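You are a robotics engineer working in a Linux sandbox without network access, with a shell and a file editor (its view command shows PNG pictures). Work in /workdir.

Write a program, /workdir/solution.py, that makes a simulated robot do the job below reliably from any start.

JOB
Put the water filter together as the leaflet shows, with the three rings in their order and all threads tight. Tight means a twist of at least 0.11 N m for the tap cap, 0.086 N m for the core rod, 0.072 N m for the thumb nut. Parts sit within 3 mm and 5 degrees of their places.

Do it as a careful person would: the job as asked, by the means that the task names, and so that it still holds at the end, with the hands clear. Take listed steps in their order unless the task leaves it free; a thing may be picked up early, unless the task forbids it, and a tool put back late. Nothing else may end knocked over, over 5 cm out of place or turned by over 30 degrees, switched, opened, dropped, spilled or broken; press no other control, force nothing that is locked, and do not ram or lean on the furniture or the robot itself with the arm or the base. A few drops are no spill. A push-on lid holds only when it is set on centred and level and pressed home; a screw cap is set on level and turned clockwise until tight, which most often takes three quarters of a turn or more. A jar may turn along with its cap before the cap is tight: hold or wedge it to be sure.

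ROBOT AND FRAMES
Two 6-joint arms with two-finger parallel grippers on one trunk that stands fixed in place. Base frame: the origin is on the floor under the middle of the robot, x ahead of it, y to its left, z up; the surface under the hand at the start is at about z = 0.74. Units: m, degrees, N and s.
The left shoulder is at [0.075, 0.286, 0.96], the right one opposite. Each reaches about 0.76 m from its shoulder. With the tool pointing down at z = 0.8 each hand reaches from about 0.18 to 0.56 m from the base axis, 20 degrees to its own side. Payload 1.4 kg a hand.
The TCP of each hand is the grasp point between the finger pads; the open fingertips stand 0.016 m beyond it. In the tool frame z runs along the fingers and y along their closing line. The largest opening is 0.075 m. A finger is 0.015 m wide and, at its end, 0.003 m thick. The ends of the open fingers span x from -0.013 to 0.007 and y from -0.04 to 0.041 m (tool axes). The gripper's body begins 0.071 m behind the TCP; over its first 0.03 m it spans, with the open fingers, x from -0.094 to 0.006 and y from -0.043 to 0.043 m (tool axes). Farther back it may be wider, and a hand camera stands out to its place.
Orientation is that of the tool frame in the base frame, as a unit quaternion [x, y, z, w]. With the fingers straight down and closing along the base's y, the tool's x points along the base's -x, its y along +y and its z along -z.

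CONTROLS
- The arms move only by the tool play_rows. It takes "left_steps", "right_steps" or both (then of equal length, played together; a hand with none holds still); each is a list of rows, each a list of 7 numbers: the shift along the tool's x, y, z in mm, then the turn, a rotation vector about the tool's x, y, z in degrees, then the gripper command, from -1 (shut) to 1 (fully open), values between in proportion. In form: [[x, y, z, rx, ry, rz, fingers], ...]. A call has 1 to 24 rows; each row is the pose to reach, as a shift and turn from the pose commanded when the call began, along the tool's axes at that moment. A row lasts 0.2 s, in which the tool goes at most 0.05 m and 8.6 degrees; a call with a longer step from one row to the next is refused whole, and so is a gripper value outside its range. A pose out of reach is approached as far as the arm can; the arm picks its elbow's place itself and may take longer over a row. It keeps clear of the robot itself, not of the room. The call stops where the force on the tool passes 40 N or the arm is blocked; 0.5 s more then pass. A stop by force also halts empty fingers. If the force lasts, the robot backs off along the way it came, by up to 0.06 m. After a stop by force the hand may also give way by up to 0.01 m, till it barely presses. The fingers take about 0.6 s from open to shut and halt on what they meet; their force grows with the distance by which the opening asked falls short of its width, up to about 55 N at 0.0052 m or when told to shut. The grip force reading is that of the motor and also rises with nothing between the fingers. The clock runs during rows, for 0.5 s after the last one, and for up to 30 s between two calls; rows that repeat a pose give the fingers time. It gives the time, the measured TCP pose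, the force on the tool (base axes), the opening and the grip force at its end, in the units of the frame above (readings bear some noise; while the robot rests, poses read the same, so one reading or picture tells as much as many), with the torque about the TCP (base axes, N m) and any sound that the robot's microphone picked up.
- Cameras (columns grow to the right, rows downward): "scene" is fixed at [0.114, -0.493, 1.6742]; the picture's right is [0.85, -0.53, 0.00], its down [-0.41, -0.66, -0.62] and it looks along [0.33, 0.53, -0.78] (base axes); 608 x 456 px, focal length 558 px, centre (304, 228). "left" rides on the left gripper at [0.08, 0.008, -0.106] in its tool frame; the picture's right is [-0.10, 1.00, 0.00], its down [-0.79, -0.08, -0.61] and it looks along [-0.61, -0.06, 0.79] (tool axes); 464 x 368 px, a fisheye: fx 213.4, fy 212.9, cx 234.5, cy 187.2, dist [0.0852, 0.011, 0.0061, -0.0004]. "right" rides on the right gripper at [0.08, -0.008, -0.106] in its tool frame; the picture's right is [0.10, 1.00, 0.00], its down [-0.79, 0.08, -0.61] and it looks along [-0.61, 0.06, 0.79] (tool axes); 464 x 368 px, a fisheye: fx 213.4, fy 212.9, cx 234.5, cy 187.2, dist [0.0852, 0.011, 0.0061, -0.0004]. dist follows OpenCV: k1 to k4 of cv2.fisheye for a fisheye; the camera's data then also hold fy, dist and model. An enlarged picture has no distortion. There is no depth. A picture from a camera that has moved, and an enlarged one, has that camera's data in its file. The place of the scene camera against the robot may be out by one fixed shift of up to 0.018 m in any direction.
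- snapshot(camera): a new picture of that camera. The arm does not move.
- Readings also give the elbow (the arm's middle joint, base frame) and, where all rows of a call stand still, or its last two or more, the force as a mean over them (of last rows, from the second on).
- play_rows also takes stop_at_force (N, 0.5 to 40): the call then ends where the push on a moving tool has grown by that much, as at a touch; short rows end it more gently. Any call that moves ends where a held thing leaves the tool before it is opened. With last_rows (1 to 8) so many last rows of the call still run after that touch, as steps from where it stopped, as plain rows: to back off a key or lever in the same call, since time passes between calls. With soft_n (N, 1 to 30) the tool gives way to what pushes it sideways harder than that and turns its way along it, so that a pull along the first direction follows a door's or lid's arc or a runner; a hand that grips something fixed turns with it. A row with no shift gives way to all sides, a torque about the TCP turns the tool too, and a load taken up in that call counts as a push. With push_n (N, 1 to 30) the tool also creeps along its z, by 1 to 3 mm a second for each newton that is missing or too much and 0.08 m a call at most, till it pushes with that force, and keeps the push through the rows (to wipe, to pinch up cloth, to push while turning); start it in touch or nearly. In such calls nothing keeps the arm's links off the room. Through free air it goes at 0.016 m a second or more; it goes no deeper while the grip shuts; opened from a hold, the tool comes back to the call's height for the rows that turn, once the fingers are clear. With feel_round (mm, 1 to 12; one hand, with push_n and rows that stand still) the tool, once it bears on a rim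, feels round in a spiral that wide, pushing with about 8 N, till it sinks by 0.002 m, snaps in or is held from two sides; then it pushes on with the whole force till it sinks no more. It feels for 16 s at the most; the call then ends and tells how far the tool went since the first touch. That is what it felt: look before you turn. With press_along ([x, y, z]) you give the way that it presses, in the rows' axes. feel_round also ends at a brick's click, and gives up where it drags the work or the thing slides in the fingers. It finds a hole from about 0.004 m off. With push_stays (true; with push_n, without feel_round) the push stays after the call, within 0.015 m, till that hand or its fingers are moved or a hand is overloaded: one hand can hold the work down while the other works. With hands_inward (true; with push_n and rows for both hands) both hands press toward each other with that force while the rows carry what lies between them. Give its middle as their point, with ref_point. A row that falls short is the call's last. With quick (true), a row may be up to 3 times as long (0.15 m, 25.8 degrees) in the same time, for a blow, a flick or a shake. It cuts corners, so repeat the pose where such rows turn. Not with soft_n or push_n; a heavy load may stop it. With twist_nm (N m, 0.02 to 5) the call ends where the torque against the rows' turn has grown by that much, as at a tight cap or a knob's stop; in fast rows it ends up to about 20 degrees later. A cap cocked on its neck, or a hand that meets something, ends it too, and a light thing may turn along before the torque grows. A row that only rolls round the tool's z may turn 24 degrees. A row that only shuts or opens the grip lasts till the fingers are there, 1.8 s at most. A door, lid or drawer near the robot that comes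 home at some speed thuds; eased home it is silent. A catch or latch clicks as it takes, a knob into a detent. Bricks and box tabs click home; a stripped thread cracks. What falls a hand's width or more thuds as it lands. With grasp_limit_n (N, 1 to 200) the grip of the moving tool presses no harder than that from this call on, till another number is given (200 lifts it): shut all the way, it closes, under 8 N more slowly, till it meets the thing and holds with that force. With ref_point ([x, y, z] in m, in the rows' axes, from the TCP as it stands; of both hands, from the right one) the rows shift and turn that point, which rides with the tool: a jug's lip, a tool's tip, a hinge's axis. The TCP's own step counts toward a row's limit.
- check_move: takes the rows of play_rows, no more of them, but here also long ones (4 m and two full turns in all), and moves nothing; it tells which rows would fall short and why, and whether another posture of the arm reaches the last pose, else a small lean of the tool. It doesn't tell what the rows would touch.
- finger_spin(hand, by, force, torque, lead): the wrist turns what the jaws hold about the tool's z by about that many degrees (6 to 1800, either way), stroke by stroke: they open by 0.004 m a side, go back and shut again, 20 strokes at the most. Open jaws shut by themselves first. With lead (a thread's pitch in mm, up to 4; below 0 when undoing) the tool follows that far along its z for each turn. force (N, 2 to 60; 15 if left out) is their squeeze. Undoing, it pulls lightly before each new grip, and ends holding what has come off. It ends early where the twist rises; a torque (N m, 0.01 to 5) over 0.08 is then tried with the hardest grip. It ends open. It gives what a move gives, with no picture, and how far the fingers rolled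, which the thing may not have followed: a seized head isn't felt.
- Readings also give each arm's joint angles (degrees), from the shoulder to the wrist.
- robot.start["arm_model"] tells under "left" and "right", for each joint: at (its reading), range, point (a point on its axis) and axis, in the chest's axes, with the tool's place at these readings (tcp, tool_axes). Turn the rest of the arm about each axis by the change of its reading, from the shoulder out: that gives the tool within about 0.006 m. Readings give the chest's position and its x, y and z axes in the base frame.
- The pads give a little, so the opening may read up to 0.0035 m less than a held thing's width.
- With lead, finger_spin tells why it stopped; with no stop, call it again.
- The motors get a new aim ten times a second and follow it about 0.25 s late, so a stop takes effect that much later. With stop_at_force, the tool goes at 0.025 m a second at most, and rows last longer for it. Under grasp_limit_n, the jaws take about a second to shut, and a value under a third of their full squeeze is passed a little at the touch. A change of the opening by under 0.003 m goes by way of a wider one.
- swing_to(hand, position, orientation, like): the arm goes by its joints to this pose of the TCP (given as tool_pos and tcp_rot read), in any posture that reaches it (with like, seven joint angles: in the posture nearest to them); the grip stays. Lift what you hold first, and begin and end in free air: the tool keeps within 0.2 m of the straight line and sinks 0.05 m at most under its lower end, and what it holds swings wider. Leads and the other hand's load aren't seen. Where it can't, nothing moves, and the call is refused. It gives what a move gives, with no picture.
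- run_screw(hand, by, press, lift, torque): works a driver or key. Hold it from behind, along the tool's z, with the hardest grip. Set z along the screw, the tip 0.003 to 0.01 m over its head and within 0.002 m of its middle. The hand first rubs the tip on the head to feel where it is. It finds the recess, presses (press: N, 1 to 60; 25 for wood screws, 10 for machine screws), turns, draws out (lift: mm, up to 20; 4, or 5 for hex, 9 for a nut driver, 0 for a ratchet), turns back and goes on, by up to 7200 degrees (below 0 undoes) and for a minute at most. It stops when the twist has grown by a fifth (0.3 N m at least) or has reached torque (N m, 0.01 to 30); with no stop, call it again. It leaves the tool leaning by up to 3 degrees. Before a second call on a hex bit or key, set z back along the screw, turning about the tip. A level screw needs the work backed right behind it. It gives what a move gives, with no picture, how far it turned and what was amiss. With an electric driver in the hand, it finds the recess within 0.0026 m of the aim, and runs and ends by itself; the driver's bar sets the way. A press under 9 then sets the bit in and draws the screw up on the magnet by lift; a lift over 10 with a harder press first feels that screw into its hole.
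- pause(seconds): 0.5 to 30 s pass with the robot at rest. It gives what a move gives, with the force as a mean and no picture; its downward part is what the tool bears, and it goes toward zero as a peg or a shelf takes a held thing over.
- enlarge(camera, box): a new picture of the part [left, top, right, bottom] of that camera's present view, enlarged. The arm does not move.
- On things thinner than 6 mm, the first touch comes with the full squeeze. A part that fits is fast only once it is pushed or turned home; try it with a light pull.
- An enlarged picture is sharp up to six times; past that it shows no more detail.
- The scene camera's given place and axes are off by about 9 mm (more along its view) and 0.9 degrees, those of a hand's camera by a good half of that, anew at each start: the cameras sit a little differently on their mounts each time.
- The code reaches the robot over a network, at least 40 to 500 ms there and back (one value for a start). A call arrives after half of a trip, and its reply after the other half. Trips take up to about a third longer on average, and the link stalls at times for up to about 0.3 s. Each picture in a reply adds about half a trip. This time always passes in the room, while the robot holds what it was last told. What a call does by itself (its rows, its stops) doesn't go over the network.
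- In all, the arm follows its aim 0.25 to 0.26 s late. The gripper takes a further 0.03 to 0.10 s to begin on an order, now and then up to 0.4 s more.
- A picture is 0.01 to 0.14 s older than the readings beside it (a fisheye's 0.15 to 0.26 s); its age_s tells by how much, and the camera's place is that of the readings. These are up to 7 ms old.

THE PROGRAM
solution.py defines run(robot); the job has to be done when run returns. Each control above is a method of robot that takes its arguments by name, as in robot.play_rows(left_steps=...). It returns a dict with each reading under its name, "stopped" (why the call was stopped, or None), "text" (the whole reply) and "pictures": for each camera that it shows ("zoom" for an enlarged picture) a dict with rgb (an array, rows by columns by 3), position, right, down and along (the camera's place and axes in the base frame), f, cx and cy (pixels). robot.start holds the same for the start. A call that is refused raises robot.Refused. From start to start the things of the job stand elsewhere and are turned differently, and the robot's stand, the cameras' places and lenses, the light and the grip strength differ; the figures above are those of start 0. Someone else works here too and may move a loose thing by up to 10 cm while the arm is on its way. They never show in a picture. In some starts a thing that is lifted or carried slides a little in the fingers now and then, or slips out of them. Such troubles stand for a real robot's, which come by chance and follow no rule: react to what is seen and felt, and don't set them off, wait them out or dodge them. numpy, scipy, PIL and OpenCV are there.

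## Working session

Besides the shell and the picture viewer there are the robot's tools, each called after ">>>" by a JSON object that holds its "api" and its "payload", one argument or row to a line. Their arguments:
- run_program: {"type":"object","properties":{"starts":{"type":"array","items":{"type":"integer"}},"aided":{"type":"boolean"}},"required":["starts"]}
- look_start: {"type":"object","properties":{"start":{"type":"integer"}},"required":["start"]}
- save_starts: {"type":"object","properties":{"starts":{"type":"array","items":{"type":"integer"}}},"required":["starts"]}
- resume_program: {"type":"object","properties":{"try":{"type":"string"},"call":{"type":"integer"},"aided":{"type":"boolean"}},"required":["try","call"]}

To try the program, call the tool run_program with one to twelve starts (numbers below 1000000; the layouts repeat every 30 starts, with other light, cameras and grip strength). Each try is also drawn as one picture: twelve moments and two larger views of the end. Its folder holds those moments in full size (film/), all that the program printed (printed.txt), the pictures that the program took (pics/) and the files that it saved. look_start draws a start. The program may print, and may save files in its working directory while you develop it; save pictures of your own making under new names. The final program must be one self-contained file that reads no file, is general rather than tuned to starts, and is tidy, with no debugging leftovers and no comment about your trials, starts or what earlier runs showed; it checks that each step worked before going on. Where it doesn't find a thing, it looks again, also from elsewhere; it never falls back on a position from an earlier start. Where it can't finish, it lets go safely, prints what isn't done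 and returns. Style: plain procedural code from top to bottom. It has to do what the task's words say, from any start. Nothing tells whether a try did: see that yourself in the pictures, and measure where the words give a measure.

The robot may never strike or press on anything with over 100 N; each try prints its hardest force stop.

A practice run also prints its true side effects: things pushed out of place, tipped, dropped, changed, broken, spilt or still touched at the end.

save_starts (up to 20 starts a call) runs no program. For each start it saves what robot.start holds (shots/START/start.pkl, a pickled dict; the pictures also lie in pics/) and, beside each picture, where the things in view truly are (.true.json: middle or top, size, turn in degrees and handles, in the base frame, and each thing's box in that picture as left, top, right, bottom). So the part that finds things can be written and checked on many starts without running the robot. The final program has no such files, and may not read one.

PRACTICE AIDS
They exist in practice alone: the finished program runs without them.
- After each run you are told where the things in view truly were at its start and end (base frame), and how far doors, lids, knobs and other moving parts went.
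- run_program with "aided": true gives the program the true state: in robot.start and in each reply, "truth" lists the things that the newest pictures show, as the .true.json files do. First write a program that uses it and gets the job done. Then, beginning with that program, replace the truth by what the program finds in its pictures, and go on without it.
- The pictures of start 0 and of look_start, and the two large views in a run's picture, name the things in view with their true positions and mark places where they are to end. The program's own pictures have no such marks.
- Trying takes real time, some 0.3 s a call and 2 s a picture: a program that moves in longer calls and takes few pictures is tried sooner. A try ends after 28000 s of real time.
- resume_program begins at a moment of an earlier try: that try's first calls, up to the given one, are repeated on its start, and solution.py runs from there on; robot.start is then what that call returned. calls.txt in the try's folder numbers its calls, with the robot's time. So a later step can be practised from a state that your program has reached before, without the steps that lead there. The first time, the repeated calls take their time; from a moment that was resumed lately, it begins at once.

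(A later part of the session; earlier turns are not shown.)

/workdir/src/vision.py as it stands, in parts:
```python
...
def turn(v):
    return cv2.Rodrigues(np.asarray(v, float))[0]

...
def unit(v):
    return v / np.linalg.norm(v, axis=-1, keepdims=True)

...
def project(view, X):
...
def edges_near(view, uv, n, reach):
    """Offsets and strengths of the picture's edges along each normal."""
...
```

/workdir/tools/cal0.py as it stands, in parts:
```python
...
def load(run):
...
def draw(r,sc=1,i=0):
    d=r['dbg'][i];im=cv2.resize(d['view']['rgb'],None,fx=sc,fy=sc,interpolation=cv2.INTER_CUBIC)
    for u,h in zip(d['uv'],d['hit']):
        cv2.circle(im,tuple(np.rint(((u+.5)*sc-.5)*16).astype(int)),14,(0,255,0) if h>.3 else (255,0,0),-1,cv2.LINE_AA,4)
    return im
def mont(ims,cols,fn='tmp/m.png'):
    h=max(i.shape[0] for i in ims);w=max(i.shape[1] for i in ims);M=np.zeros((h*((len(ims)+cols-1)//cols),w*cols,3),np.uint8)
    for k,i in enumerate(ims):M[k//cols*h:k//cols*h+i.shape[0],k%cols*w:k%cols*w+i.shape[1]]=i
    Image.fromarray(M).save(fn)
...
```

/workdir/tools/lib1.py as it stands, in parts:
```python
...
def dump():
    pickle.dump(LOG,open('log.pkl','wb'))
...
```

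```bash
cd /workdir && cat tools/cal0.py tools/cal2.py tools/cal3.py tools/mont.py && cat solution.py | tail -80
```

```text
import sys;sys.path[:0]=['src','tools']
from vision import *
import pickle,glob,json
from PIL import Image
np.set_printoptions(precision=2,suppress=True,linewidth=200)
NM={'tap plunger':'plunger','tap cap':'cap','thumb nut':'nut','core rod':'rod','mineral ring':'mineral','sand ring':'sand','carbon ring':'carbon','gasket':'gasket','end plate':'plate','ceramic sleeve':'sleeve','filter deck':'deck','filter lid':'lid'}
Z=np.zeros(3)
TAP=[107.7]
def body(t):
    n=t['name'];p=np.array(t['centre'])*1000;p[2]=t['foot_top_z'][0]*1000
    if n in NM:return [(NM[n],Z)],p,np.eye(3)
    if n=='upper tank':return [('foot',Z),('upper wall',Z)],p,np.eye(3)
    if n=='lower tank':
        R=turn([0,0,np.radians(t['yaw']-90)]);return [('base',Z),('lower wall',Z),('tap',np.array([TAP[0],0,0]))],p-23*R[:,0],R
def load(run):
    L=pickle.load(open(run+'/log.pkl','rb'));fs=[f for f in sorted(glob.glob(run+'/pics/*.png')) if '/000_' not in f]
    P=[l for l in L if l[3]];assert len(P)==len(fs)
    T={}
    for l in L:
        for x in l[2].get('truth',[]):T[x['name']]=x
    out=[];k=0;last=None
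    for l in L:
        if 'left_tool_pos' in l[2]:last=l[2]
        if l[3]:
            pic=dict(list(l[3].values())[0]);pic['rgb']=np.array(Image.open(fs[k]).convert('RGB'));v=as_view(pic);v.update(tag=l[5],cam=l[1]['camera'],file=fs[k],read=last);out.append(v);k+=1
    return out,T
def draw(r,sc=1,i=0):
    d=r['dbg'][i];im=cv2.resize(d['view']['rgb'],None,fx=sc,fy=sc,interpolation=cv2.INTER_CUBIC)
    for u,h in zip(d['uv'],d['hit']):
        cv2.circle(im,tuple(np.rint(((u+.5)*sc-.5)*16).astype(int)),14,(0,255,0) if h>.3 else (255,0,0),-1,cv2.LINE_AA,4)
    return im
def mont(ims,cols,fn='tmp/m.png'):
    h=max(i.shape[0] for i in ims);w=max(i.shape[1] for i in ims);M=np.zeros((h*((len(ims)+cols-1)//cols),w*cols,3),np.uint8)
    for k,i in enumerate(ims):M[k//cols*h:k//cols*h+i.shape[0],k%cols*w:k%cols*w+i.shape[1]]=i
    Image.fromarray(M).save(fn)
if __name__=='__main__':
    ims=[]
    V,T=load('runs/005_start11')
    for v in V[:12]:
        if v['tag'] in('stud',):continue
        m,p,R=body(T[v['tag'] if v['tag']!='tap' else 'lower tank'])
        if v['tag']=='tap':m=m[2:]
        q=search(v,m,p,R,30);r=fit([v],m,q,R,shift=3,tilt=.3)
        print(v['tag'],r['p']-p,r['score'])
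        c,rad=extent(m);a=aimed(v,r['p']+R@c,rad*1.05,450)
        X,uv,n,_=model_edges(a,m,r['p'],r['R'],spacing=9)
        ims.append(draw({'dbg':[dict(view=a,uv=uv,hit=np.zeros(len(uv)))]}))
    mont(ims,4)
from cal0 import *
res={}
for run in ['004_start0','004_start5','004_start7','004_start11']:
    V,T=load('runs/'+run)
    W=[]
    for n,t in T.items():
        if n in NM or 'tank' in n:
            m,p,R=body(t);W+=[(a,p+R@b) for a,b in m]
    prev={}
    for i,v in enumerate(V):
        if v['dist'] is None or v['tag']=='survey':continue
        z=[u for u in V[:i] if u['tag']==v['tag']][0]
        m,p,R=body(T[v['tag']]);h=v['cam']
        D=z['R']@prev[h]@z['R'].T if h in prev else np.eye(3)
        r=fit([z],m,search(z,m,p,D@R,35,depths=(-8,0,8)),D@R,shift=10,tilt=3,spin=.01)
        D=r['R']@R.T
        Wm=[(a,b-p) for a,b in W if np.linalg.norm(b-p)<330]
        g=cv2.cvtColor(v['rgb'],cv2.COLOR_RGB2GRAY);mk=np.zeros(g.shape,np.uint8)
        cv2.fillPoly(mk,[np.array([[185,145],[170,255],[280,255],[275,145],[300,145],[385,260],[330,368],[120,368],[65,255],[160,145]])],1);v['mask']=mk
        best=None
        for yaw in (-4,-2,0,2,4):
            r2=fit([v],Wm,r['p'],turn([0,0,np.radians(yaw)])@D,shift=30,tilt=10,widths=(4,3,2,1.2,.8,.6),spacing=4)
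            if best is None or r2['score']>best['score']:best=r2
        D=best['R'];prev[h]=v['R'].T@D@v['R']
        cp=p+D.T@(v['p']-best['p']);cR=D.T@v['R']
        res.setdefault((run,h),[]).append(dict(p=v['p'],R=v['R'],tp=cp,tR=cR,read=v['read'],score=best['score']))
        tcp=np.array(v['read'][h+'_tool_pos'])*1000;Rt=Rotation.from_quat(v['read'][h+'_tcp_rot']).as_matrix()
        print(run,h,f"{v['tag']:15s}",round(best['score'],2),'tcp err(tool)',Rt.T@(cp+D.T@(tcp-v['p'])-tcp),'rot(tool)',Rt.T@np.degrees(turn_of(D.T)),v['read'][h+'_joint angles'])
pickle.dump(res,open('tmp/cams.pkl','wb'))
from cal0 import *
import k2
from scipy.optimize import least_squares
res=pickle.load(open('tmp/cams.pkl','rb'))
for (run,h),O in res.items():
    O=O[:-1] if h=='right' else O
    Ms=[];Ps=[]
    for o in O:
        tcp=np.array(o['read'][h+'_tool_pos'])*1000;Rt=Rotation.from_quat(o['read'][h+'_tcp_rot']).as_matrix()
        Ms.append(Rt.T@o['R']);Ps.append(Rt.T@(o['p']-tcp))
    M=Rotation.from_matrix(Ms).mean().as_matrix();P=np.median(Ps,0)
    if run=='004_start0':print(h,np.round(M,4).tolist(),P)
    if h=='left':continue
    Q=[k2.ik(h,(o['p']-o['R']@M.T@P)/1000,o['R']@M.T) for o in O]
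    sig=np.r_[[15]*3,[1.]*3,[2.]*6,[3]*3,[.3]*3]
    def f(x):
        out=[]
        for o,q in zip(O,Q):
            p,R=k2.fk(h,q+np.radians(x[6:12]));B=turn(np.radians(x[3:6]));b=k2.BASE[h]
            p=(B@(p-b)+b)*1000+x[:3];R=B@R
            cp=p+R@(P+x[12:15]);cR=R@turn(np.radians(x[15:18]))@M
            far=np.array([0,-150,200.])
            out.append(np.r_[R.T@(cp+cR@far-o['tp']-o['tR']@far),R.T@np.degrees(turn_of(cR@o['tR'].T))*4])
        return np.r_[np.concatenate(out),x/sig*.6]
    r=least_squares(f,np.zeros(18));e=r.fun[:-18].reshape(-1,6)/[1,1,1,4,4,4]
    print(run,h,r.x,'\n  rms',e.std(0),'\n   y',e[:,1],'\n  dq1',np.sign(np.diff([q[0] for q in Q])))
import sys
from PIL import Image, ImageDraw
# usage: mont.py out cols scale files...
out=sys.argv[1]; cols=int(sys.argv[2]); sc=float(sys.argv[3]); fs=sys.argv[4:]
ims=[Image.open(f).convert('RGB') for f in fs]
ims=[i.resize((int(i.width*sc),int(i.height*sc)),Image.LANCZOS) for i in ims]
w=max(i.width for i in ims);h=max(i.height for i in ims)
rows=(len(ims)+cols-1)//cols
M=Image.new('RGB',(w*cols,h*rows))
for k,i in enumerate(ims):
    d=ImageDraw.Draw(i); t='/'.join(fs[k].split('/')[-3::2]); d.rectangle([0,0,6*len(t)+4,11],fill=(0,0,0)); d.text((2,0),t,fill=(255,255,0))
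    M.paste(i,((k%cols)*w,(k//cols)*h))
M.save(out)
    S['robot']=robot;S['r']=robot.start;S['T']={x['name']:x for x in robot.start.get('truth',[])}
    S['cmd']={h:pose(h) for h in('left','right')};S['g']={'left':1,'right':1}
def play(h,poses,**kw):
    p0,R0=S['cmd'][h]
    rows=[[float(x) for x in [*(R0.T@(p-p0)*1000),*Rot.from_matrix(R0.T@R).as_rotvec(degrees=True),S['g'][h]]] for p,R in poses]
    S['cmd'][h]=poses[-1]
    r=call('play_rows',**{h+'_steps':rows},**kw)
    return r
def show(h,t=''):
    r=S['r'];q,Q=pose(h);p,R=S['cmd'][h]
    print(len(LOG),t,h,'cmd',p*1000,'err',(q-p)*1000,'dq',np.degrees(ik(h,q,Q)-ik(h,p,R)),'F',r[h+'_wrist_force'],'T',r[h+'_ft_torque'],'gap',r[h+'_finger_gap'],r[h+'_gripper_force'],r['time'])
def move(h,p,R=None,g=None,step=0.04,hold=0,**kw):
    p=np.array(p,float)
    if g is not None:S['g'][h]=g
    p0,R0=S['cmd'][h]
    if R is None:R=R0
    assert margin(h,p,R)>0,(p,margin(h,p,R))
    q0,q1=ik(h,p0,R0),ik(h,p,R)
    for n in range(1,60):
        P=[fk(h,q0+(q1-q0)*k/n) for k in range(n+1)]
        if all(np.linalg.norm(a[0]-b[0])<=step and Rot.from_matrix(a[1].T@b[1]).magnitude()<.145 for a,b in zip(P,P[1:])):break
    P=P[1:]+[P[-1]]*hold
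    for i in range(0,len(P),24): r=play(h,P[i:i+24],**kw)
    show(h)
    return r
def radial(h,p,pitch=0,m=2):
    yaw=np.degrees(np.arctan2(*(np.array(p)-BASE[h])[1::-1]))
    while margin(h,p,down(yaw,pitch))<m and pitch<80:pitch+=1
    return down(yaw,pitch)
def camof(h):
    st=S['robot'].start;c=st['pictures'][h];p0=np.array(st[h+'_tool_pos']);R0=Rot.from_quat(st[h+'_tcp_rot']).as_matrix()
    p,R=pose(h);D=R@R0.T
    return p+D@(c['position']-p0),D@np.array([c['right'],c['down'],c['along']]).T,c
def zoom(h,x,rad,tag=None):
    p,R,c=camof(h);v=R.T@(np.array(x)-p);d=np.linalg.norm(v);th=np.arccos(v[2]/d)
    td=th*(1+sum(k*th**(2*i+2) for i,k in enumerate(c['dist'])))
    u=v[:2]/np.linalg.norm(v[:2])*td*c['f']+[c['cx'],c['cy']];s=rad/d*c['f']
    b=[max(0,u[0]-s),max(0,u[1]-s),min(464,u[0]+s),min(368,u[1]+s)]
    return call('enlarge',tag,camera=h,box=[int(round(t)) for t in b])
def dump():
    pickle.dump(LOG,open('log.pkl','wb'))
def tankaxis():
    t=S['T']['lower tank'];a=np.radians(t['yaw']-90);d=np.array([np.cos(a),np.sin(a),0])
    c=np.array(t['centre'])-0.023*d;c[2]=0.74
    return c,d
def run(robot):
  init(robot);t0=time.time();sys.stdout=open('out.txt','w')
  try:
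    park={'left':([0.27,0.42,1.0],down(25,10)),'right':([0.27,-0.42,1.0],down(-25,10))}
    move('left',*park['left']);move('right',*park['right'])
    for h,s in(('left',-1),('right',1)):
        for g in(1,0,-1):
            move(h,*park[h],g=g,hold=3)
            call('enlarge',f'fingers{g}',camera=h,box=[160,140,310,250] if g==1 else [180,140,290,230])
        S['g'][h]=1
        for a,r,z,yaw,pit in [(0,.33,.97,0,10),(25,.30,.96,60,5),(45,.33,.97,-60,10),(50,.38,1.0,0,30),(45,.40,.98,50,30),(40,.42,.98,-50,30),(20,.45,.93,0,35),(5,.30,.90,-50,20),(40,.45,1.08,0,40)]:
            p=BASE[h]+r*np.array([np.cos(np.radians(a)),s*np.sin(np.radians(a)),0]);p[2]=z
            move(h,p,down(s*(a+yaw),pit),hold=4)
            call('snapshot','pose',camera=h)
        move(h,*park[h])
    move('right',[.33,-.06,.97],down(0,0))
    move('left',[.34,.06,1.0],down(-90,55),hold=3)
    call('snapshot','side',camera='left');zoom('left',[.36,-.06,1.02],.09,'side');zoom('left',[.335,-.04,.975],.03,'side')
    move('left',*park['left'])
    c,d=tankaxis();p=c+[0,0,.122];R=radial('right',p+[0,0,.07],30,3)
    move('right',p+[0,0,.07],R,g=0.3)
    move('right',p,R,step=.02,hold=2)
    call('snapshot','grasp',camera='right')
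    move('right',p,R,g=-1,hold=2)
    call('snapshot','grasp',camera='right')
    move('right',p+[0,0,.03],R,step=.01,hold=3)
    call('snapshot','grasp',camera='right')
    p=p+[-.065,0,0];R=rz(.6)@R
    move('right',p+[0,0,.03],R,step=.01,hold=3)
    move('right',p+[0,0,-.003],R,step=.005,hold=3)
    move('right',p,R,g=0.3,hold=2)
    move('right',p+[0,0,.08],R,step=.02)
    call('snapshot','grasp',camera='right')
  finally:
    dump();print(time.time()-t0,t0);sys.stdout.flush()
```

```bash
cd /workdir && ls runs/006_start2 runs/006_start2/pics | head -80; python tools/mont.py tmp/m.png 3 1 start0/pics/000_scene.png start0/pics/000_left.png start0/pics/000_right.png; cat runs/006_start2/out.txt | tail -30
```

```text
runs/006_start2:
calls.txt
film
film.png
log.pkl
out.txt
pics
printed.txt
solution.py

runs/006_start2/pics:
000_left.json
000_left.png
000_right.json
000_right.png
000_scene.json
000_scene.png
004_zoom.json
004_zoom.png
007_zoom.json
007_zoom.png
009_zoom.json
009_zoom.png
011_left.json
011_left.png
014_left.json
014_left.png
016_left.json
016_left.png
019_left.json
019_left.png
021_left.json
021_left.png
024_left.json
024_left.png
026_left.json
026_left.png
029_left.json
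029_left.png
031_left.json
031_left.png
035_zoom.json
035_zoom.png
037_zoom.json
037_zoom.png
040_zoom.json
040_zoom.png
042_right.json
042_right.png
045_right.json
045_right.png
047_right.json
047_right.png
050_right.json
050_right.png
052_right.json
052_right.png
055_right.json
055_right.png
057_right.json
057_right.png
060_right.json
060_right.png
062_right.json
062_right.png
068_left.json
068_left.png
069_zoom.json
069_zoom.png
070_zoom.json
070_zoom.png
075_right.json
075_right.png
077_right.json
077_right.png
080_right.json
080_right.png
086_right.json
086_right.png
19  left cmd [381.74  30.03 980.  ] err [-1.34  0.97  0.7 ] dq [ 0.18 -0.67  0.76 -0.45 -0.61  0.42] F [-1.8, 3.8, -1.3] T [-0.05, 0.02, -0.04] gap 0.075 0.0 29.9
21  left cmd [482.86 146.09 930.  ] err [-1.36 -0.39 -2.8 ] dq [-0.22  0.57 -0.49  0.83  0.41 -0.35] F [3.5, -2.2, 0.6] T [0.05, 0.05, 0.02] gap 0.075 0.1 32.5
23  left cmd [358.86 273.85 900.  ] err [ 3.04 -3.75 -0.6 ] dq [-0.5   0.39 -0.23 -0.65 -0.3   0.41] F [1.9, 0.1, -0.3] T [-0.02, -0.01, -0.07] gap 0.075 0.0 36.0
25  left cmd [ 404.72   10.75 1080.  ] err [-0.72  2.05  0.4 ] dq [ 0.06 -1.    1.46 -1.    0.33 -0.43] F [-2.1, 2.2, -2.8] T [-0.04, -0.05, 0.05] gap 0.075 0.0 39.9
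27  left cmd [ 270.  420. 1000.] err [5.2 0.7 0. ] dq [-0.63  0.53 -0.47 -0.63  0.44 -0.66] F [3.9, 0.9, 2.0] T [0.03, -0.05, 0.05] gap 0.075 0.1 43.8
28  right cmd [ 270. -420. 1000.] err [-2.3 -1.4 -1.1] dq [-0.29  0.17  0.11  0.24 -0.22 -0.62] F [0.8, -0.4, 0.1] T [-0.04, 0.04, 0.02] gap 0.075 0.0 45.3
30  right cmd [ 270. -420. 1000.] err [-2.  -0.7 -1.1] dq [-0.12  0.16  0.12  0.25 -0.25 -0.48] F [0.1, -1.5, 1.1] T [-0.01, 0.01, 0.04] gap 0.0381 0.2 47.1
32  right cmd [ 270. -420. 1000.] err [-1.9 -0.6 -1. ] dq [-0.19  0.09  0.15  0.2  -0.09 -0.51] F [1.1, -0.6, 0.6] T [0.03, 0.01, 0.01] gap 0.0 39.0 49.0
34  right cmd [ 390. -300.  970.] err [-5.6  0.1 -1.3] dq [-0.02 -0.78  1.26  0.    0.14 -0.24] F [-2.4, -0.2, -0.8] T [0.05, 0.05, 0.04] gap 0.075 0.1 51.7
36  right cmd [ 331.89 -173.21  960.  ] err [ 1.91 -0.29 -1.1 ] dq [-0.07  0.26 -0.03 -0.44 -0.38  0.69] F [3.3, 2.2, 0.8] T [-0.03, 0.0, -0.04] gap 0.075 0.0 55.6
38  right cmd [293.35 -66.65 970.  ] err [-0.55 -1.45 -0.  ] dq [-0.28 -0.62  0.78 -0.59  0.41 -0.75] F [-2.1, -2.9, -0.8] T [0.05, 0.05, 0.02] gap 0.075 0.0 59.9
40  right cmd [ 304.26   -8.9  1000.  ] err [ 0.94 -0.8  -1.8 ] dq [-0.14  0.82 -0.8   0.91 -0.23  0.48] F [2.2, 1.7, 0.5] T [-0.08, 0.03, -0.07] gap 0.075 0.0 63.4
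42  right cmd [342.84 -17.16 980.  ] err [-1.14 -0.64  0.5 ] dq [ 0.18 -0.5   0.53 -0.36 -0.45  0.65] F [-4.1, -1.5, -1.7] T [0.01, -0.01, 0.01] gap 0.075 0.1 66.3
44  right cmd [381.74 -30.03 980.  ] err [-1.14 -0.27  0.1 ] dq [-0.03 -0.4   0.52 -0.31  0.31 -0.16] F [-2.6, -3.9, -1.1] T [0.04, -0.02, 0.04] gap 0.075 0.1 70.8
46  right cmd [ 482.86 -146.09  930.  ] err [ 0.74 -1.61 -4.6 ] dq [-0.01  0.98 -0.63  0.62 -0.63  0.17] F [3.9, 1.5, 0.7] T [-0.03, 0.08, -0.09] gap 0.075 0.1 73.5
48  right cmd [ 358.86 -273.85  900.  ] err [ 3.14  2.85 -0.7 ] dq [ 0.23  0.4  -0.23 -0.65  0.48 -0.4 ] F [1.9, 0.1, 0.1] T [0.05, -0.05, 0.0] gap 0.075 0.0 77.0
50  right cmd [ 404.72  -10.75 1080.  ] err [-0.32 -2.05  0.9 ] dq [-0.02 -0.66  0.8  -0.46 -0.53  0.44] F [-3.4, -2.5, -2.5] T [0.01, -0.04, -0.03] gap 0.075 0.0 80.8
52  right cmd [ 270. -420. 1000.] err [4.9 0.  0. ] dq [ 0.97  0.65 -0.58 -0.38 -0.8   0.71] F [0.3, -0.2, -1.5] T [-0.03, -0.01, 0.01] gap 0.075 0.0 84.9
53  right cmd [330. -60. 970.] err [-0.8 -1.1 -1.2] dq [-0.22 -0.66  1.25 -0.87  0.36 -0.11] F [-2.1, -1.9, -2.1] T [0.03, -0.06, 0.05] gap 0.075 0.1 88.0
54  left cmd [ 340.   60. 1000.] err [-0.8  2.4  3.4] dq [ 0.08 -0.93  0.11  0.23  0.68 -0.88] F [-0.5, 0.0, 0.9] T [0.05, 0.03, 0.06] gap 0.075 0.0 92.2
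58  left cmd [ 270.  420. 1000.] err [ 1.5 -3.5 -4.2] dq [-0.79  0.37  0.63 -0.43 -0.25  0.34] F [-2.0, -1.4, -2.3] T [0.03, -0.1, -0.07] gap 0.075 0.0 96.6
59  right cmd [506.99  63.2  932.  ] err [-1.99 -2.5   3.9 ] dq [-0.16 -0.7   0.34  0.62  0.24  0.36] F [-7.5, -6.9, -2.0] T [0.04, 0.02, 0.03] gap 0.0491 0.0 98.8
60  right cmd [506.99  63.2  862.  ] err [-2.49 -2.3  -6.9 ] dq [-0.1   0.59  0.09  0.49  0.16  0.37] F [6.0, 4.5, 0.2] T [-0.05, 0.11, -0.02] gap 0.0491 0.0 100.7
62  right cmd [506.99  63.2  862.  ] err [-2.89 -0.3  -6.3 ] dq [-0.13  0.38  0.47 -0.07  0.81  0.74] F [-0.6, -1.1, -0.7] T [0.25, 0.17, -0.01] gap 0.0156 51.1 102.4
64  right cmd [506.99  63.2  892.  ] err [-14.69  -9.9  -27.3 ] dq [-0.13  0.79  3.26  0.86  0.84  0.54] F [-6.1, -5.1, -6.8] T [0.11, -0.01, -0.02] gap 0.0154 50.7 104.7
66  right cmd [441.99  63.2  892.  ] err [ -8.59 -10.8  -30.  ] dq [ 0.01  2.6   1.03  1.19 -1.05  0.61] F [5.5, 3.3, -4.2] T [0.05, 0.01, -0.04] gap 0.0154 51.1 107.5
67  right cmd [441.99  63.2  859.  ] err [ -4.89 -12.6   -2.2 ] dq [-0.56  0.15 -0.67  3.72 -0.58  0.51] F [6.4, 1.6, 4.1] T [-0.13, 0.54, 0.12] gap 0.0156 50.9 110.2
68  right cmd [441.99  63.2  862.  ] err [-1.39 -2.4  -2.2 ] dq [-0.01  0.29 -0.28  0.86 -0.32  0.18] F [2.7, 2.2, 0.1] T [-0.07, 0.02, -0.04] gap 0.0486 0.0 111.5
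69  right cmd [441.99  63.2  942.  ] err [ -0.09  -2.3  -12.3 ] dq [-0.07  0.88  0.89 -0.51 -0.38  0.12] F [-3.1, -2.3, -2.8] T [0.0, -0.09, -0.03] gap 0.0486 0.0 113.1
280.32608819007874 1797987239.292436
```

View /workdir/tmp/m.png

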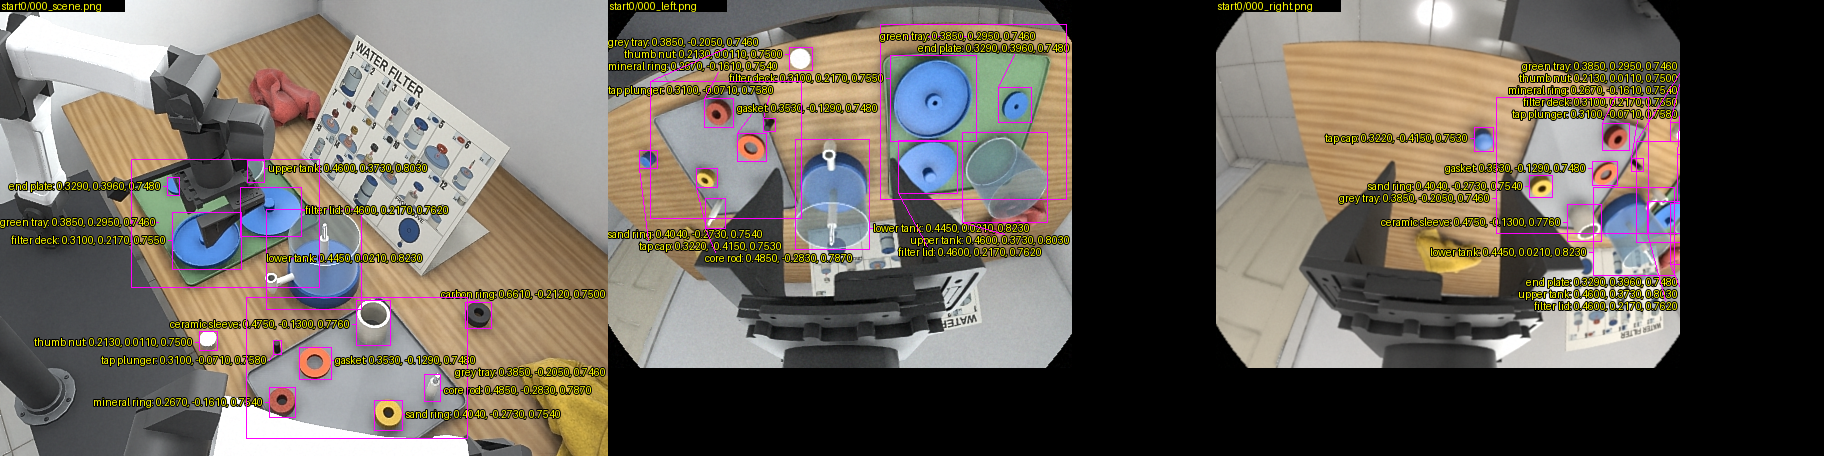

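```bash
cd /workdir && P=runs/006_start2/pics; python tools/mont.py tmp/m.png 4 1 $P/035_zoom.png $P/037_zoom.png $P/040_zoom.png $P/004_zoom.png $P/068_left.png $P/069_zoom.png $P/070_zoom.png $P/077_right.png
```

```text
(no output)
```

View /workdir/tmp/m.png

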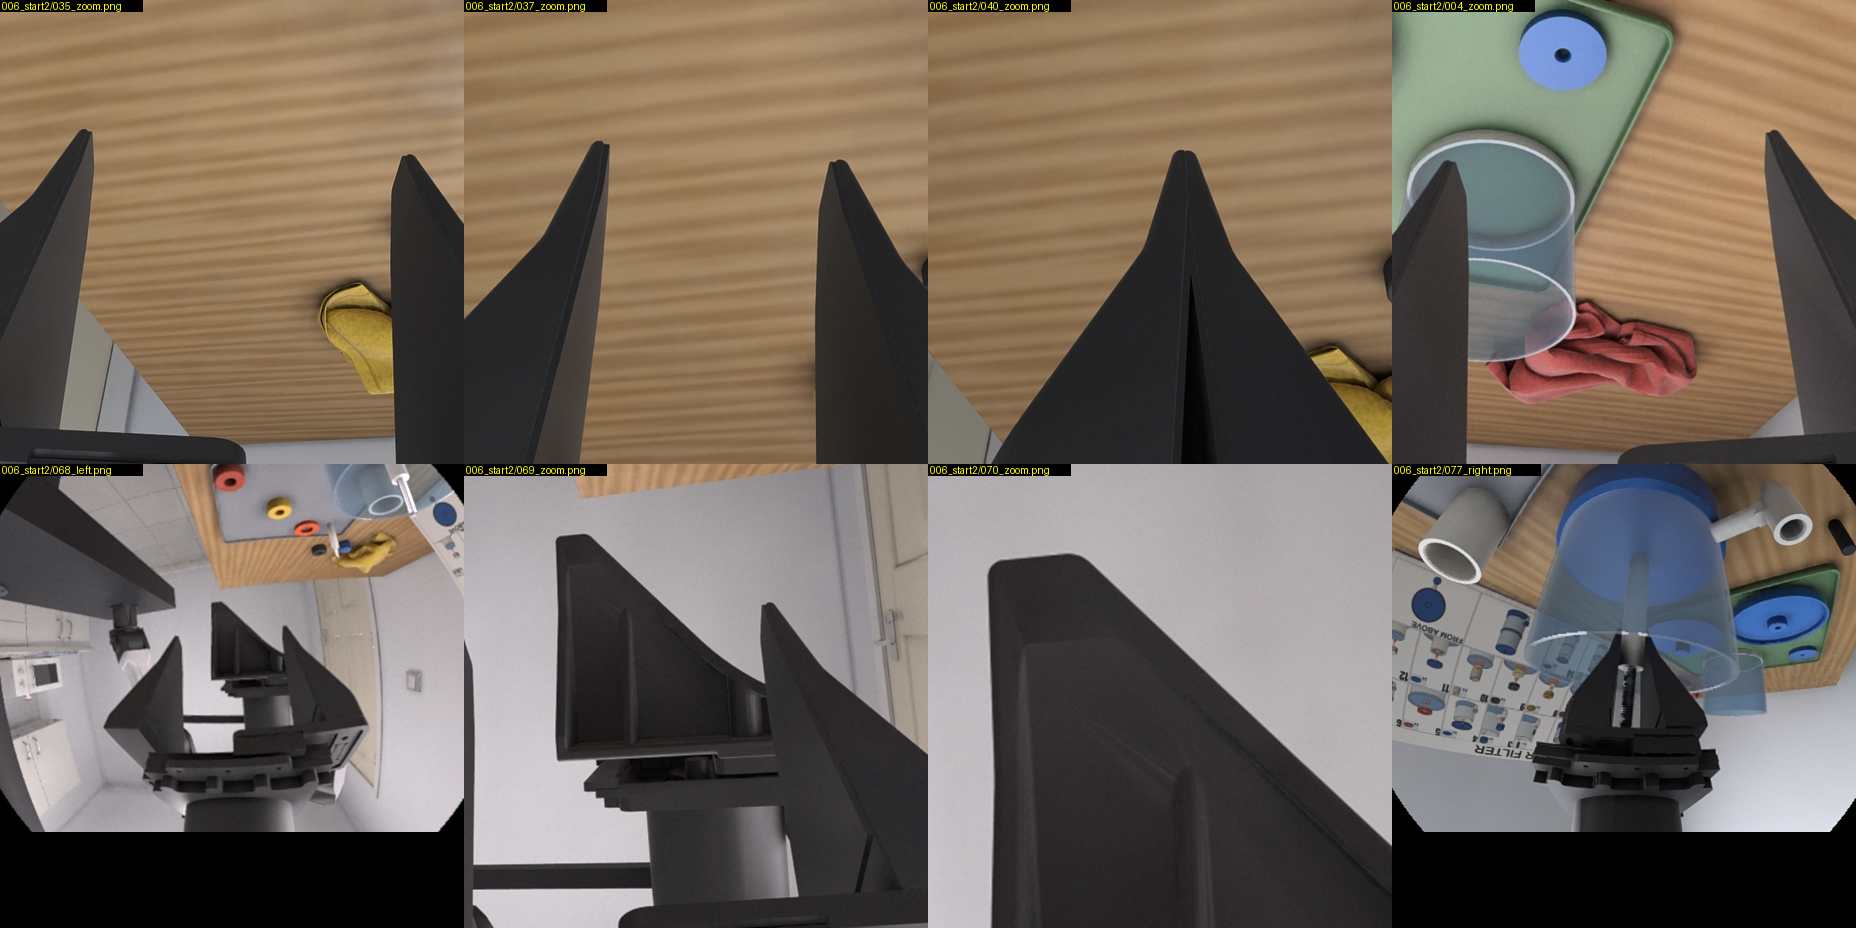

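```bash
cd /workdir && cat > tools/fing.py <<'EOF'
from cal0 import *
from scipy.optimize import least_squares
obs=[];ims=[]
for si,s in enumerate((2,3,6,12,14,19)):
    V,T=load(f'runs/006_start{s}')
    for v in V:
        if not v['tag'].startswith('fingers'):continue
        h=v['cam'];r=v['read'];tcp=np.array(r[h+'_tool_pos'])*1000;Rt=Rotation.from_quat(r[h+'_tcp_rot']).as_matrix()
        w=dict(v);w['p']=Rt.T@(v['p']-tcp);w['R']=Rt.T@v['R'];w['gap']=r[h+'_finger_gap']*1000;w['k']=si*2+(h=='right')
        obs.append(w)
# polyline: outer front base, knee, tip outer, tip inner, tip back, back far
P0=np.array([[6.5,25,-60],[6.5,6,-3],[6.5,2.4,15.3],[6.5,0,16],[-4,0,16],[-45,1,-30]],float)
def segs(P,gap):
    out=[]
    for s in(-1,1):
        Q=P*[1,s,1]+[0,s*gap/2,0]
        for i in range(5):
            if gap<5 and i>2:continue
            n=[30,14,3,8,30][i];t=(np.arange(n)+.5)/n*.9+.05
            out.append((Q[i]+t[:,None]*(Q[i+1]-Q[i]),np.tile(unit(Q[i+1]-Q[i]),(n,1))))
    return np.vstack([o[0] for o in out]),np.vstack([o[1] for o in out])
def cam(w,m):return dict(w,p=w['p']+m[:3],R=turn(np.radians(m[3:]))@w['R'])
M=np.zeros((12,6))
# init from shut tip
for w in obs:
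    if w['gap']<5:
        g=cv2.cvtColor(w['rgb'],cv2.COLOR_RGB2GRAY);m=(g<75).astype(np.uint8);n,l=cv2.connectedComponents(m);m=l==l[440,200]
        ys,xs=np.nonzero(m);y=ys.min();x=xs[ys<y+3].mean();X=np.array([6.5,0,16.]);u=project(w,X);d=(X-w['p'])@w['R'][:,2]
        M[w['k'],:3]=-w['R'][:,:2]@(([x,y]-u)*d/w['f'])
P=P0.copy()
for width in(20,12,8,5,3,2,1.2,1):
    D=[]
    for w in obs:
        c=cam(w,M[w['k']]);X,T=segs(P,w['gap']);uv=project(c,X);n=unit(project(c,X+.05*T)-uv)[:,::-1]*[1,-1]
        ok=np.all((uv>3)&(uv<[460,410]),1);where,st=edges_near(w,uv,n,int(3*width+2));st=st*(st>.75)
        like=st*np.exp(-.5*(where/width)**2);j=like.argmax(1);off=where[np.arange(len(j)),j];ok&=like.max(1)>.05
        D.append((ok,uv+off[:,None]*n,n))
    def f(x):
        Pp=x[:18].reshape(6,3);Mm=x[18:].reshape(12,6);out=[]
        for w,(ok,t,n) in zip(obs,D):
            out.append(((project(cam(w,Mm[w['k']]),segs(Pp,w['gap'])[0])-t)*n).sum(1)[ok])
        sp=np.array([[1,9,.01],[.5,3,5],[.01,1,1],[.01,.3,.01],[4,.5,.5],[.01,3,15]])
        return np.r_[np.concatenate(out),((Pp-P0)/sp).ravel(),(Mm/[3,3,3,.3,.3,.3]).ravel()]
    r=least_squares(f,np.r_[P.ravel(),M.ravel()],loss='soft_l1',f_scale=width/2,max_nfev=6,x_scale='jac');P=r.x[:18].reshape(6,3);M=r.x[18:].reshape(12,6)
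    print(width,np.median(np.abs(r.fun)),len(r.fun))
print(P);print(M,M.mean(0),M.std(0))
pickle.dump(M,open('tmp/mounts.pkl','wb'))
for w in obs[:6]+obs[-2:]:
    uv=project(cam(w,M[w['k']]),segs(P,w['gap'])[0]);ims.append(draw({'dbg':[dict(view=w,uv=uv,hit=np.ones(len(uv)))]}))
mont(ims,4)
EOF
cd /workdir && time python tools/fing.py; cat tools/lay.py; python - <<'EOF'
import json,glob,numpy as np
for s in range(20):
    T={}
    for f in glob.glob(f'/workdir/shots/{s}/pics/*.true.json'):
        d=json.load(open(f))
        for x in (d if isinstance(d,list) else d.get('things',d)): T[x['name']]=x
    out=[]
    for n,t in T.items():
        if 'tray' in n: continue
        c=np.array(t['centre'][:2]);r=min(np.linalg.norm(c-[.06,.3]),np.linalg.norm(c-[.06,-.3]))
        if r>.56 or r<.24: out.append((n,round(r,3),t['centre'][:2]))
    print(s,[round(T[k]['yaw']) for k in T if 'tray' in k or k=='lower tank'],out)
EOF
```

```text
20 1.0655570513707868 3452
12 0.6277004893309733 3224
8 0.626024211292034 3290
5 0.6052808350491844 3285
3 0.5789323993728182 3277
2 0.5478656590133417 3269
1.2 0.5055442426389697 3249
1 0.42271356570723495 3142
[[ 12.76  23.06 -60.  ]
 [  9.05   6.28 -14.38]
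 [  6.51   1.75  16.09]
 [  6.49  -0.48  16.  ]
 [ -8.14  -0.08  18.14]
 [-45.     0.74 -30.85]]
[[  6.37   1.62  -3.    -0.83  -0.05   0.19]
 [  5.55  -2.37  -2.8    0.72  -0.02   0.96]
 [-12.4   -0.74  15.62  -0.92   0.01  -0.08]
 [ -1.59   1.68   2.48   0.51  -0.08   0.77]
 [  5.24  -5.38  -6.02  -0.98  -0.08  -0.83]
 [ -6.58   4.64   8.56   0.24  -0.17  -0.39]
 [  0.47  -6.97   3.18  -0.18   0.14   0.72]
 [ -3.19   1.74   3.64   0.23   0.22   0.52]
 [  2.95  -0.24   0.75  -0.68   0.74  -0.66]
 [  4.48   2.64   0.06   0.26   0.18  -0.19]
 [  1.91   0.71  -0.76  -1.22  -0.11  -0.09]
 [  6.46   3.33  -2.94   0.29   0.12   0.33]] [ 0.8   0.05  1.56 -0.21  0.07  0.1 ] [5.59 3.32 5.63 0.64 0.23 0.55]
import json,pickle,numpy as np,glob
allt={}
for s in range(20):
    T={}
    for c in ['scene','left','right']:
        for t in json.load(open(f'shots/{s}/pics/000_{c}.true.json'))['things']:
            T[t['name']]=t
    allt[s]=T
names=sorted({n for T in allt.values() for n in T})
for n in names:
    print(n, {tuple(T[n]['size']) for T in allt.values() if n in T}, {T[n]['tilt'] for T in allt.values() if n in T})
    print('   ',' '.join(f"({T[n]['centre'][0]*1000:.0f},{T[n]['centre'][1]*1000:.0f},{T[n]['foot_top_z'][0]*1000-740:.0f})" if n in T else '-' for T in allt.values()))
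print([T['lower tank']['yaw'] for T in allt.values()])
for s in range(20):
    st=pickle.load(open(f'shots/{s}/start.pkl','rb'))
    p=st['pictures']['scene']
    print(s,p['position'],p['along'],p['f'],st['left_tool_pos'],st['right_tool_pos'],st['chest position'],st['pictures']['left']['f'])
0 [-97, -90, -90] [('carbon ring', np.float64(0.607), [0.661, -0.212])]
1 [-90, -90, -90] [('gasket', np.float64(0.187), [0.217, -0.402]), ('end plate', np.float64(0.222), [0.282, 0.29]), ('thumb nut', np.float64(0.218), [0.277, -0.321])]
2 [-92, -93] [('ceramic sleeve', np.float64(0.589), [0.598, -0.061]), ('tap cap', np.float64(0.614), [0.673, -0.336])]
3 [-93, -90, -90] [('mineral ring', np.float64(0.201), [0.258, -0.263]), ('ceramic sleeve', np.float64(0.578), [0.637, -0.275])]
4 [-95, -90, -90] [('tap plunger', np.float64(0.196), [0.21, -0.174])]
5 [84, -90, -90] [('tap plunger', np.float64(0.228), [0.247, -0.169]), ('thumb nut', np.float64(0.235), [0.252, -0.436])]
6 [-93, -90, -90] [('tap plunger', np.float64(0.236), [0.274, -0.2]), ('gasket', np.float64(0.628), [0.686, -0.251]), ('end plate', np.float64(0.235), [0.293, 0.331])]
7 [-98, -90, -90] [('carbon ring', np.float64(0.64), [0.7, -0.299])]
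8 [-97, -90, -91] [('carbon ring', np.float64(0.59), [0.65, -0.291])]
9 [-91, -90, -90] [('sand ring', np.float64(0.562), [0.583, -0.505]), ('carbon ring', np.float64(0.581), [0.636, -0.376])]
10 [-91, -90, -93] [('carbon ring', np.float64(0.239), [0.288, -0.228]), ('ceramic sleeve', np.float64(0.609), [0.667, -0.247]), ('thumb nut', np.float64(0.224), [0.262, -0.396])]
11 [-89, -90, -90] []
12 [-94, -90, -90] [('end plate', np.float64(0.208), [0.262, 0.348])]
13 [92, -89, -90] [('sand ring', np.float64(0.588), [0.633, -0.434])]
14 [-91, -90, -90] [('ceramic sleeve', np.float64(0.573), [0.632, -0.262])]
15 [-92, -90, -90] [('mineral ring', np.float64(0.166), [0.212, -0.233]), ('end plate', np.float64(0.236), [0.287, 0.237]), ('tap cap', np.float64(0.602), [0.66, -0.344])]
16 [-90, -89, -89] [('thumb nut', np.float64(0.61), [0.664, -0.386])]
17 [-94, -90, -92] [('tap cap', np.float64(0.2), [0.254, -0.253])]
18 [-90, -91, -87] [('carbon ring', np.float64(0.238), [0.285, -0.223]), ('end plate', np.float64(0.238), [0.287, 0.228]), ('thumb nut', np.float64(0.219), [0.266, -0.373])]
19 [-87, -90, -91] [('filter deck', np.float64(0.234), [0.292, 0.269]), ('gasket', np.float64(0.625), [0.667, -0.151]), ('carbon ring', np.float64(0.22), [0.278, -0.33])]
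real	0m23.922s
user	0m26.941s
sys	0m0.290s
```

View /workdir/tmp/m.png

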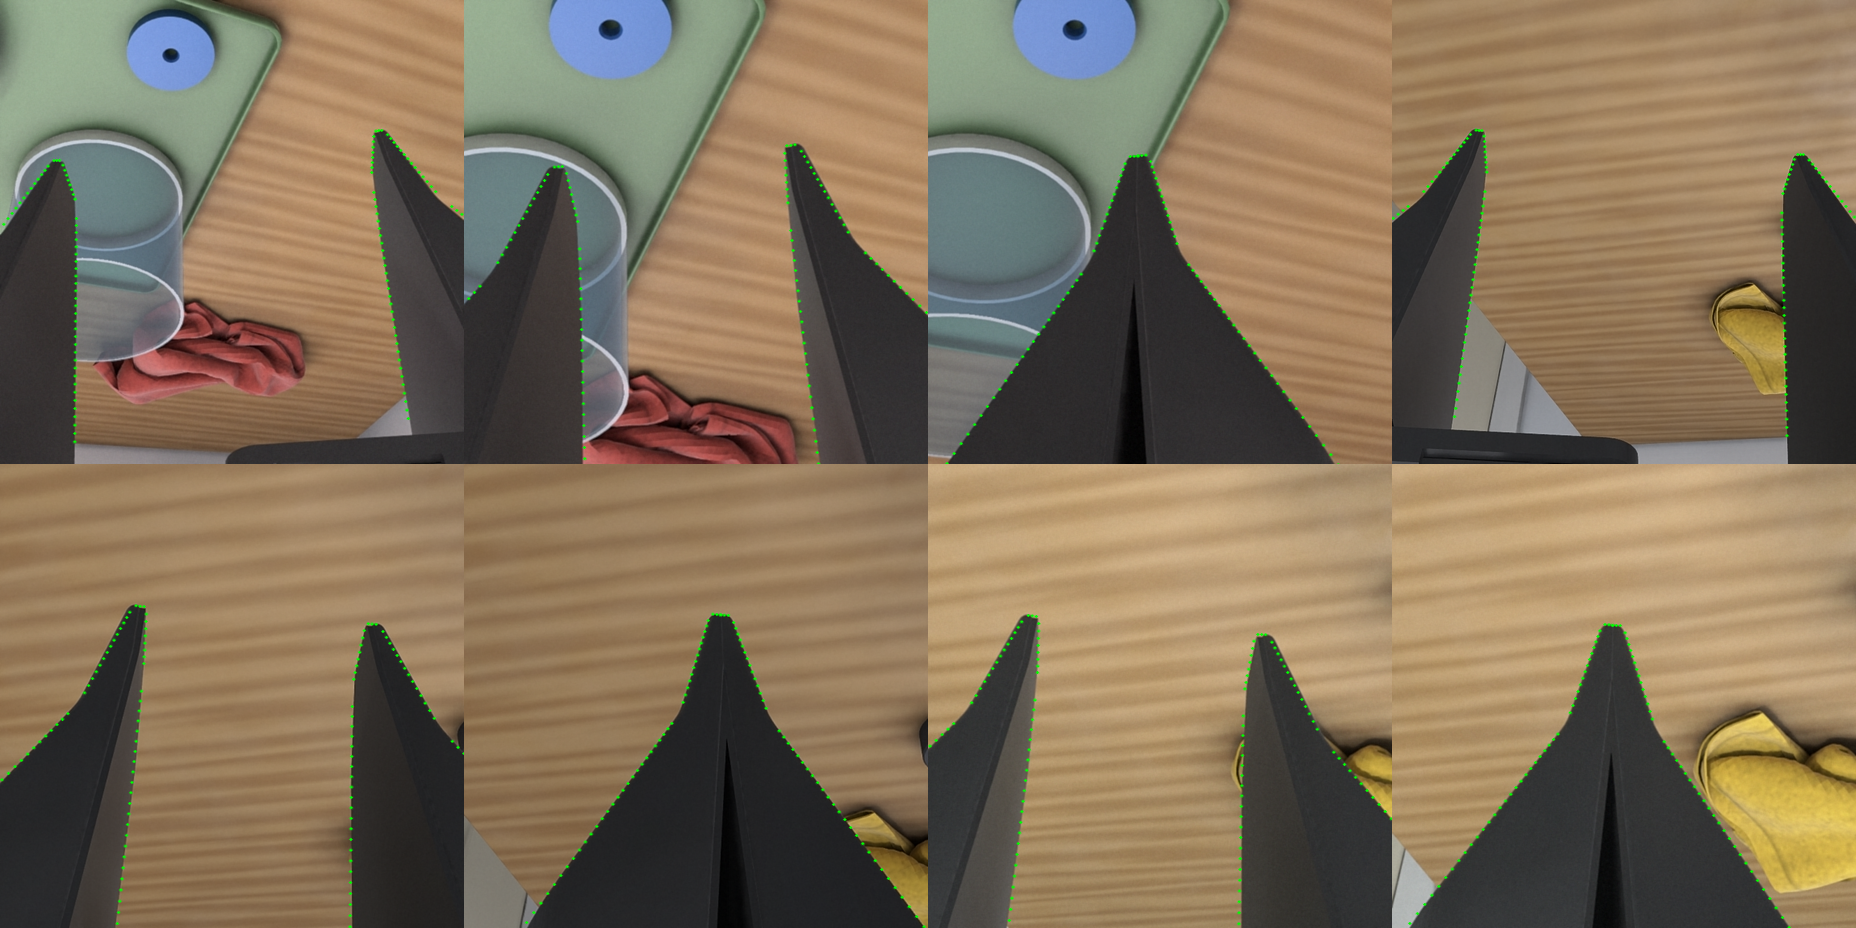

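```bash
cd /workdir && python - <<'EOF'
s=open('tools/fing.py').read()
s=s.replace("P0=np.array([[6.5,25,-60],[6.5,6,-3],[6.5,2.4,15.3],[6.5,0,16],[-4,0,16],[-45,1,-30]],float)","P0=np.array([[6.5,25,-60],[6.5,6.5,-12],[6.5,2.4,15.3],[6.5,0,16],[-6,0,16],[-45,1,-30]],float)")
s=s.replace("for width in(20,12,8,5,3,2,1.2,1):","for width in(30,20,20,12,12,8,8,5,3,2,1.5):")
s=s.replace("st=st*(st>.75)","st=st*(st>.85)")
s=s.replace("sp=np.array([[1,9,.01],[.5,3,5],","sp=np.array([[9,9,.01],[5,3,5],").replace("Mm/[3,3,3,.3,.3,.3]","Mm/[6,4,6,.5,.5,.5]").replace("loss='soft_l1',f_scale=width/2,max_nfev=6","loss='cauchy',f_scale=width/3,max_nfev=8")
open('tools/fing.py','w').write(s)
EOF
time python tools/fing.py
```

```text
30 1.2112817362838926 3264
20 0.6584948438303435 3264
20 0.6296126733816736 3286
12 0.5908702992661345 3275
12 0.5963567542332797 3270
8 0.5683050700583507 3266
8 0.5685115480139001 3265
5 0.5303985451043682 3260
3 0.45189256390675203 3250
2 0.40027854772295857 3243
1.5 0.3582947653719122 3306
[[ 13.    21.91 -60.  ]
 [  9.01   6.28 -16.7 ]
 [  6.85   1.67  13.55]
 [  4.69  -0.04  16.  ]
 [ -8.55  -0.14  14.81]
 [-45.     0.89 -32.89]]
[[  6.37   1.61  -5.71  -0.86   0.04   0.21]
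 [  5.58  -2.36  -5.42   0.75   0.03   0.94]
 [-12.28  -0.74  13.11  -0.97  -0.02  -0.04]
 [ -1.52   1.71  -0.08   0.53  -0.06   0.77]
 [  5.49  -5.43  -8.51  -1.01  -0.15  -0.83]
 [ -6.5    4.66   5.95   0.25  -0.13  -0.38]
 [  0.48  -7.01   0.55  -0.18   0.22   0.69]
 [ -3.14   1.74   1.07   0.26   0.26   0.49]
 [  2.97  -0.2   -2.04  -0.71   0.85  -0.61]
 [  4.43   2.65  -2.6    0.26   0.28  -0.18]
 [  2.23   0.7   -3.22  -1.25  -0.22  -0.08]
 [  6.59   3.33  -5.58   0.31   0.14   0.31]] [ 0.89  0.05 -1.04 -0.22  0.1   0.11] [5.59 3.34 5.65 0.67 0.27 0.53]
real	0m35.515s
user	0m40.802s
sys	0m0.223s
```

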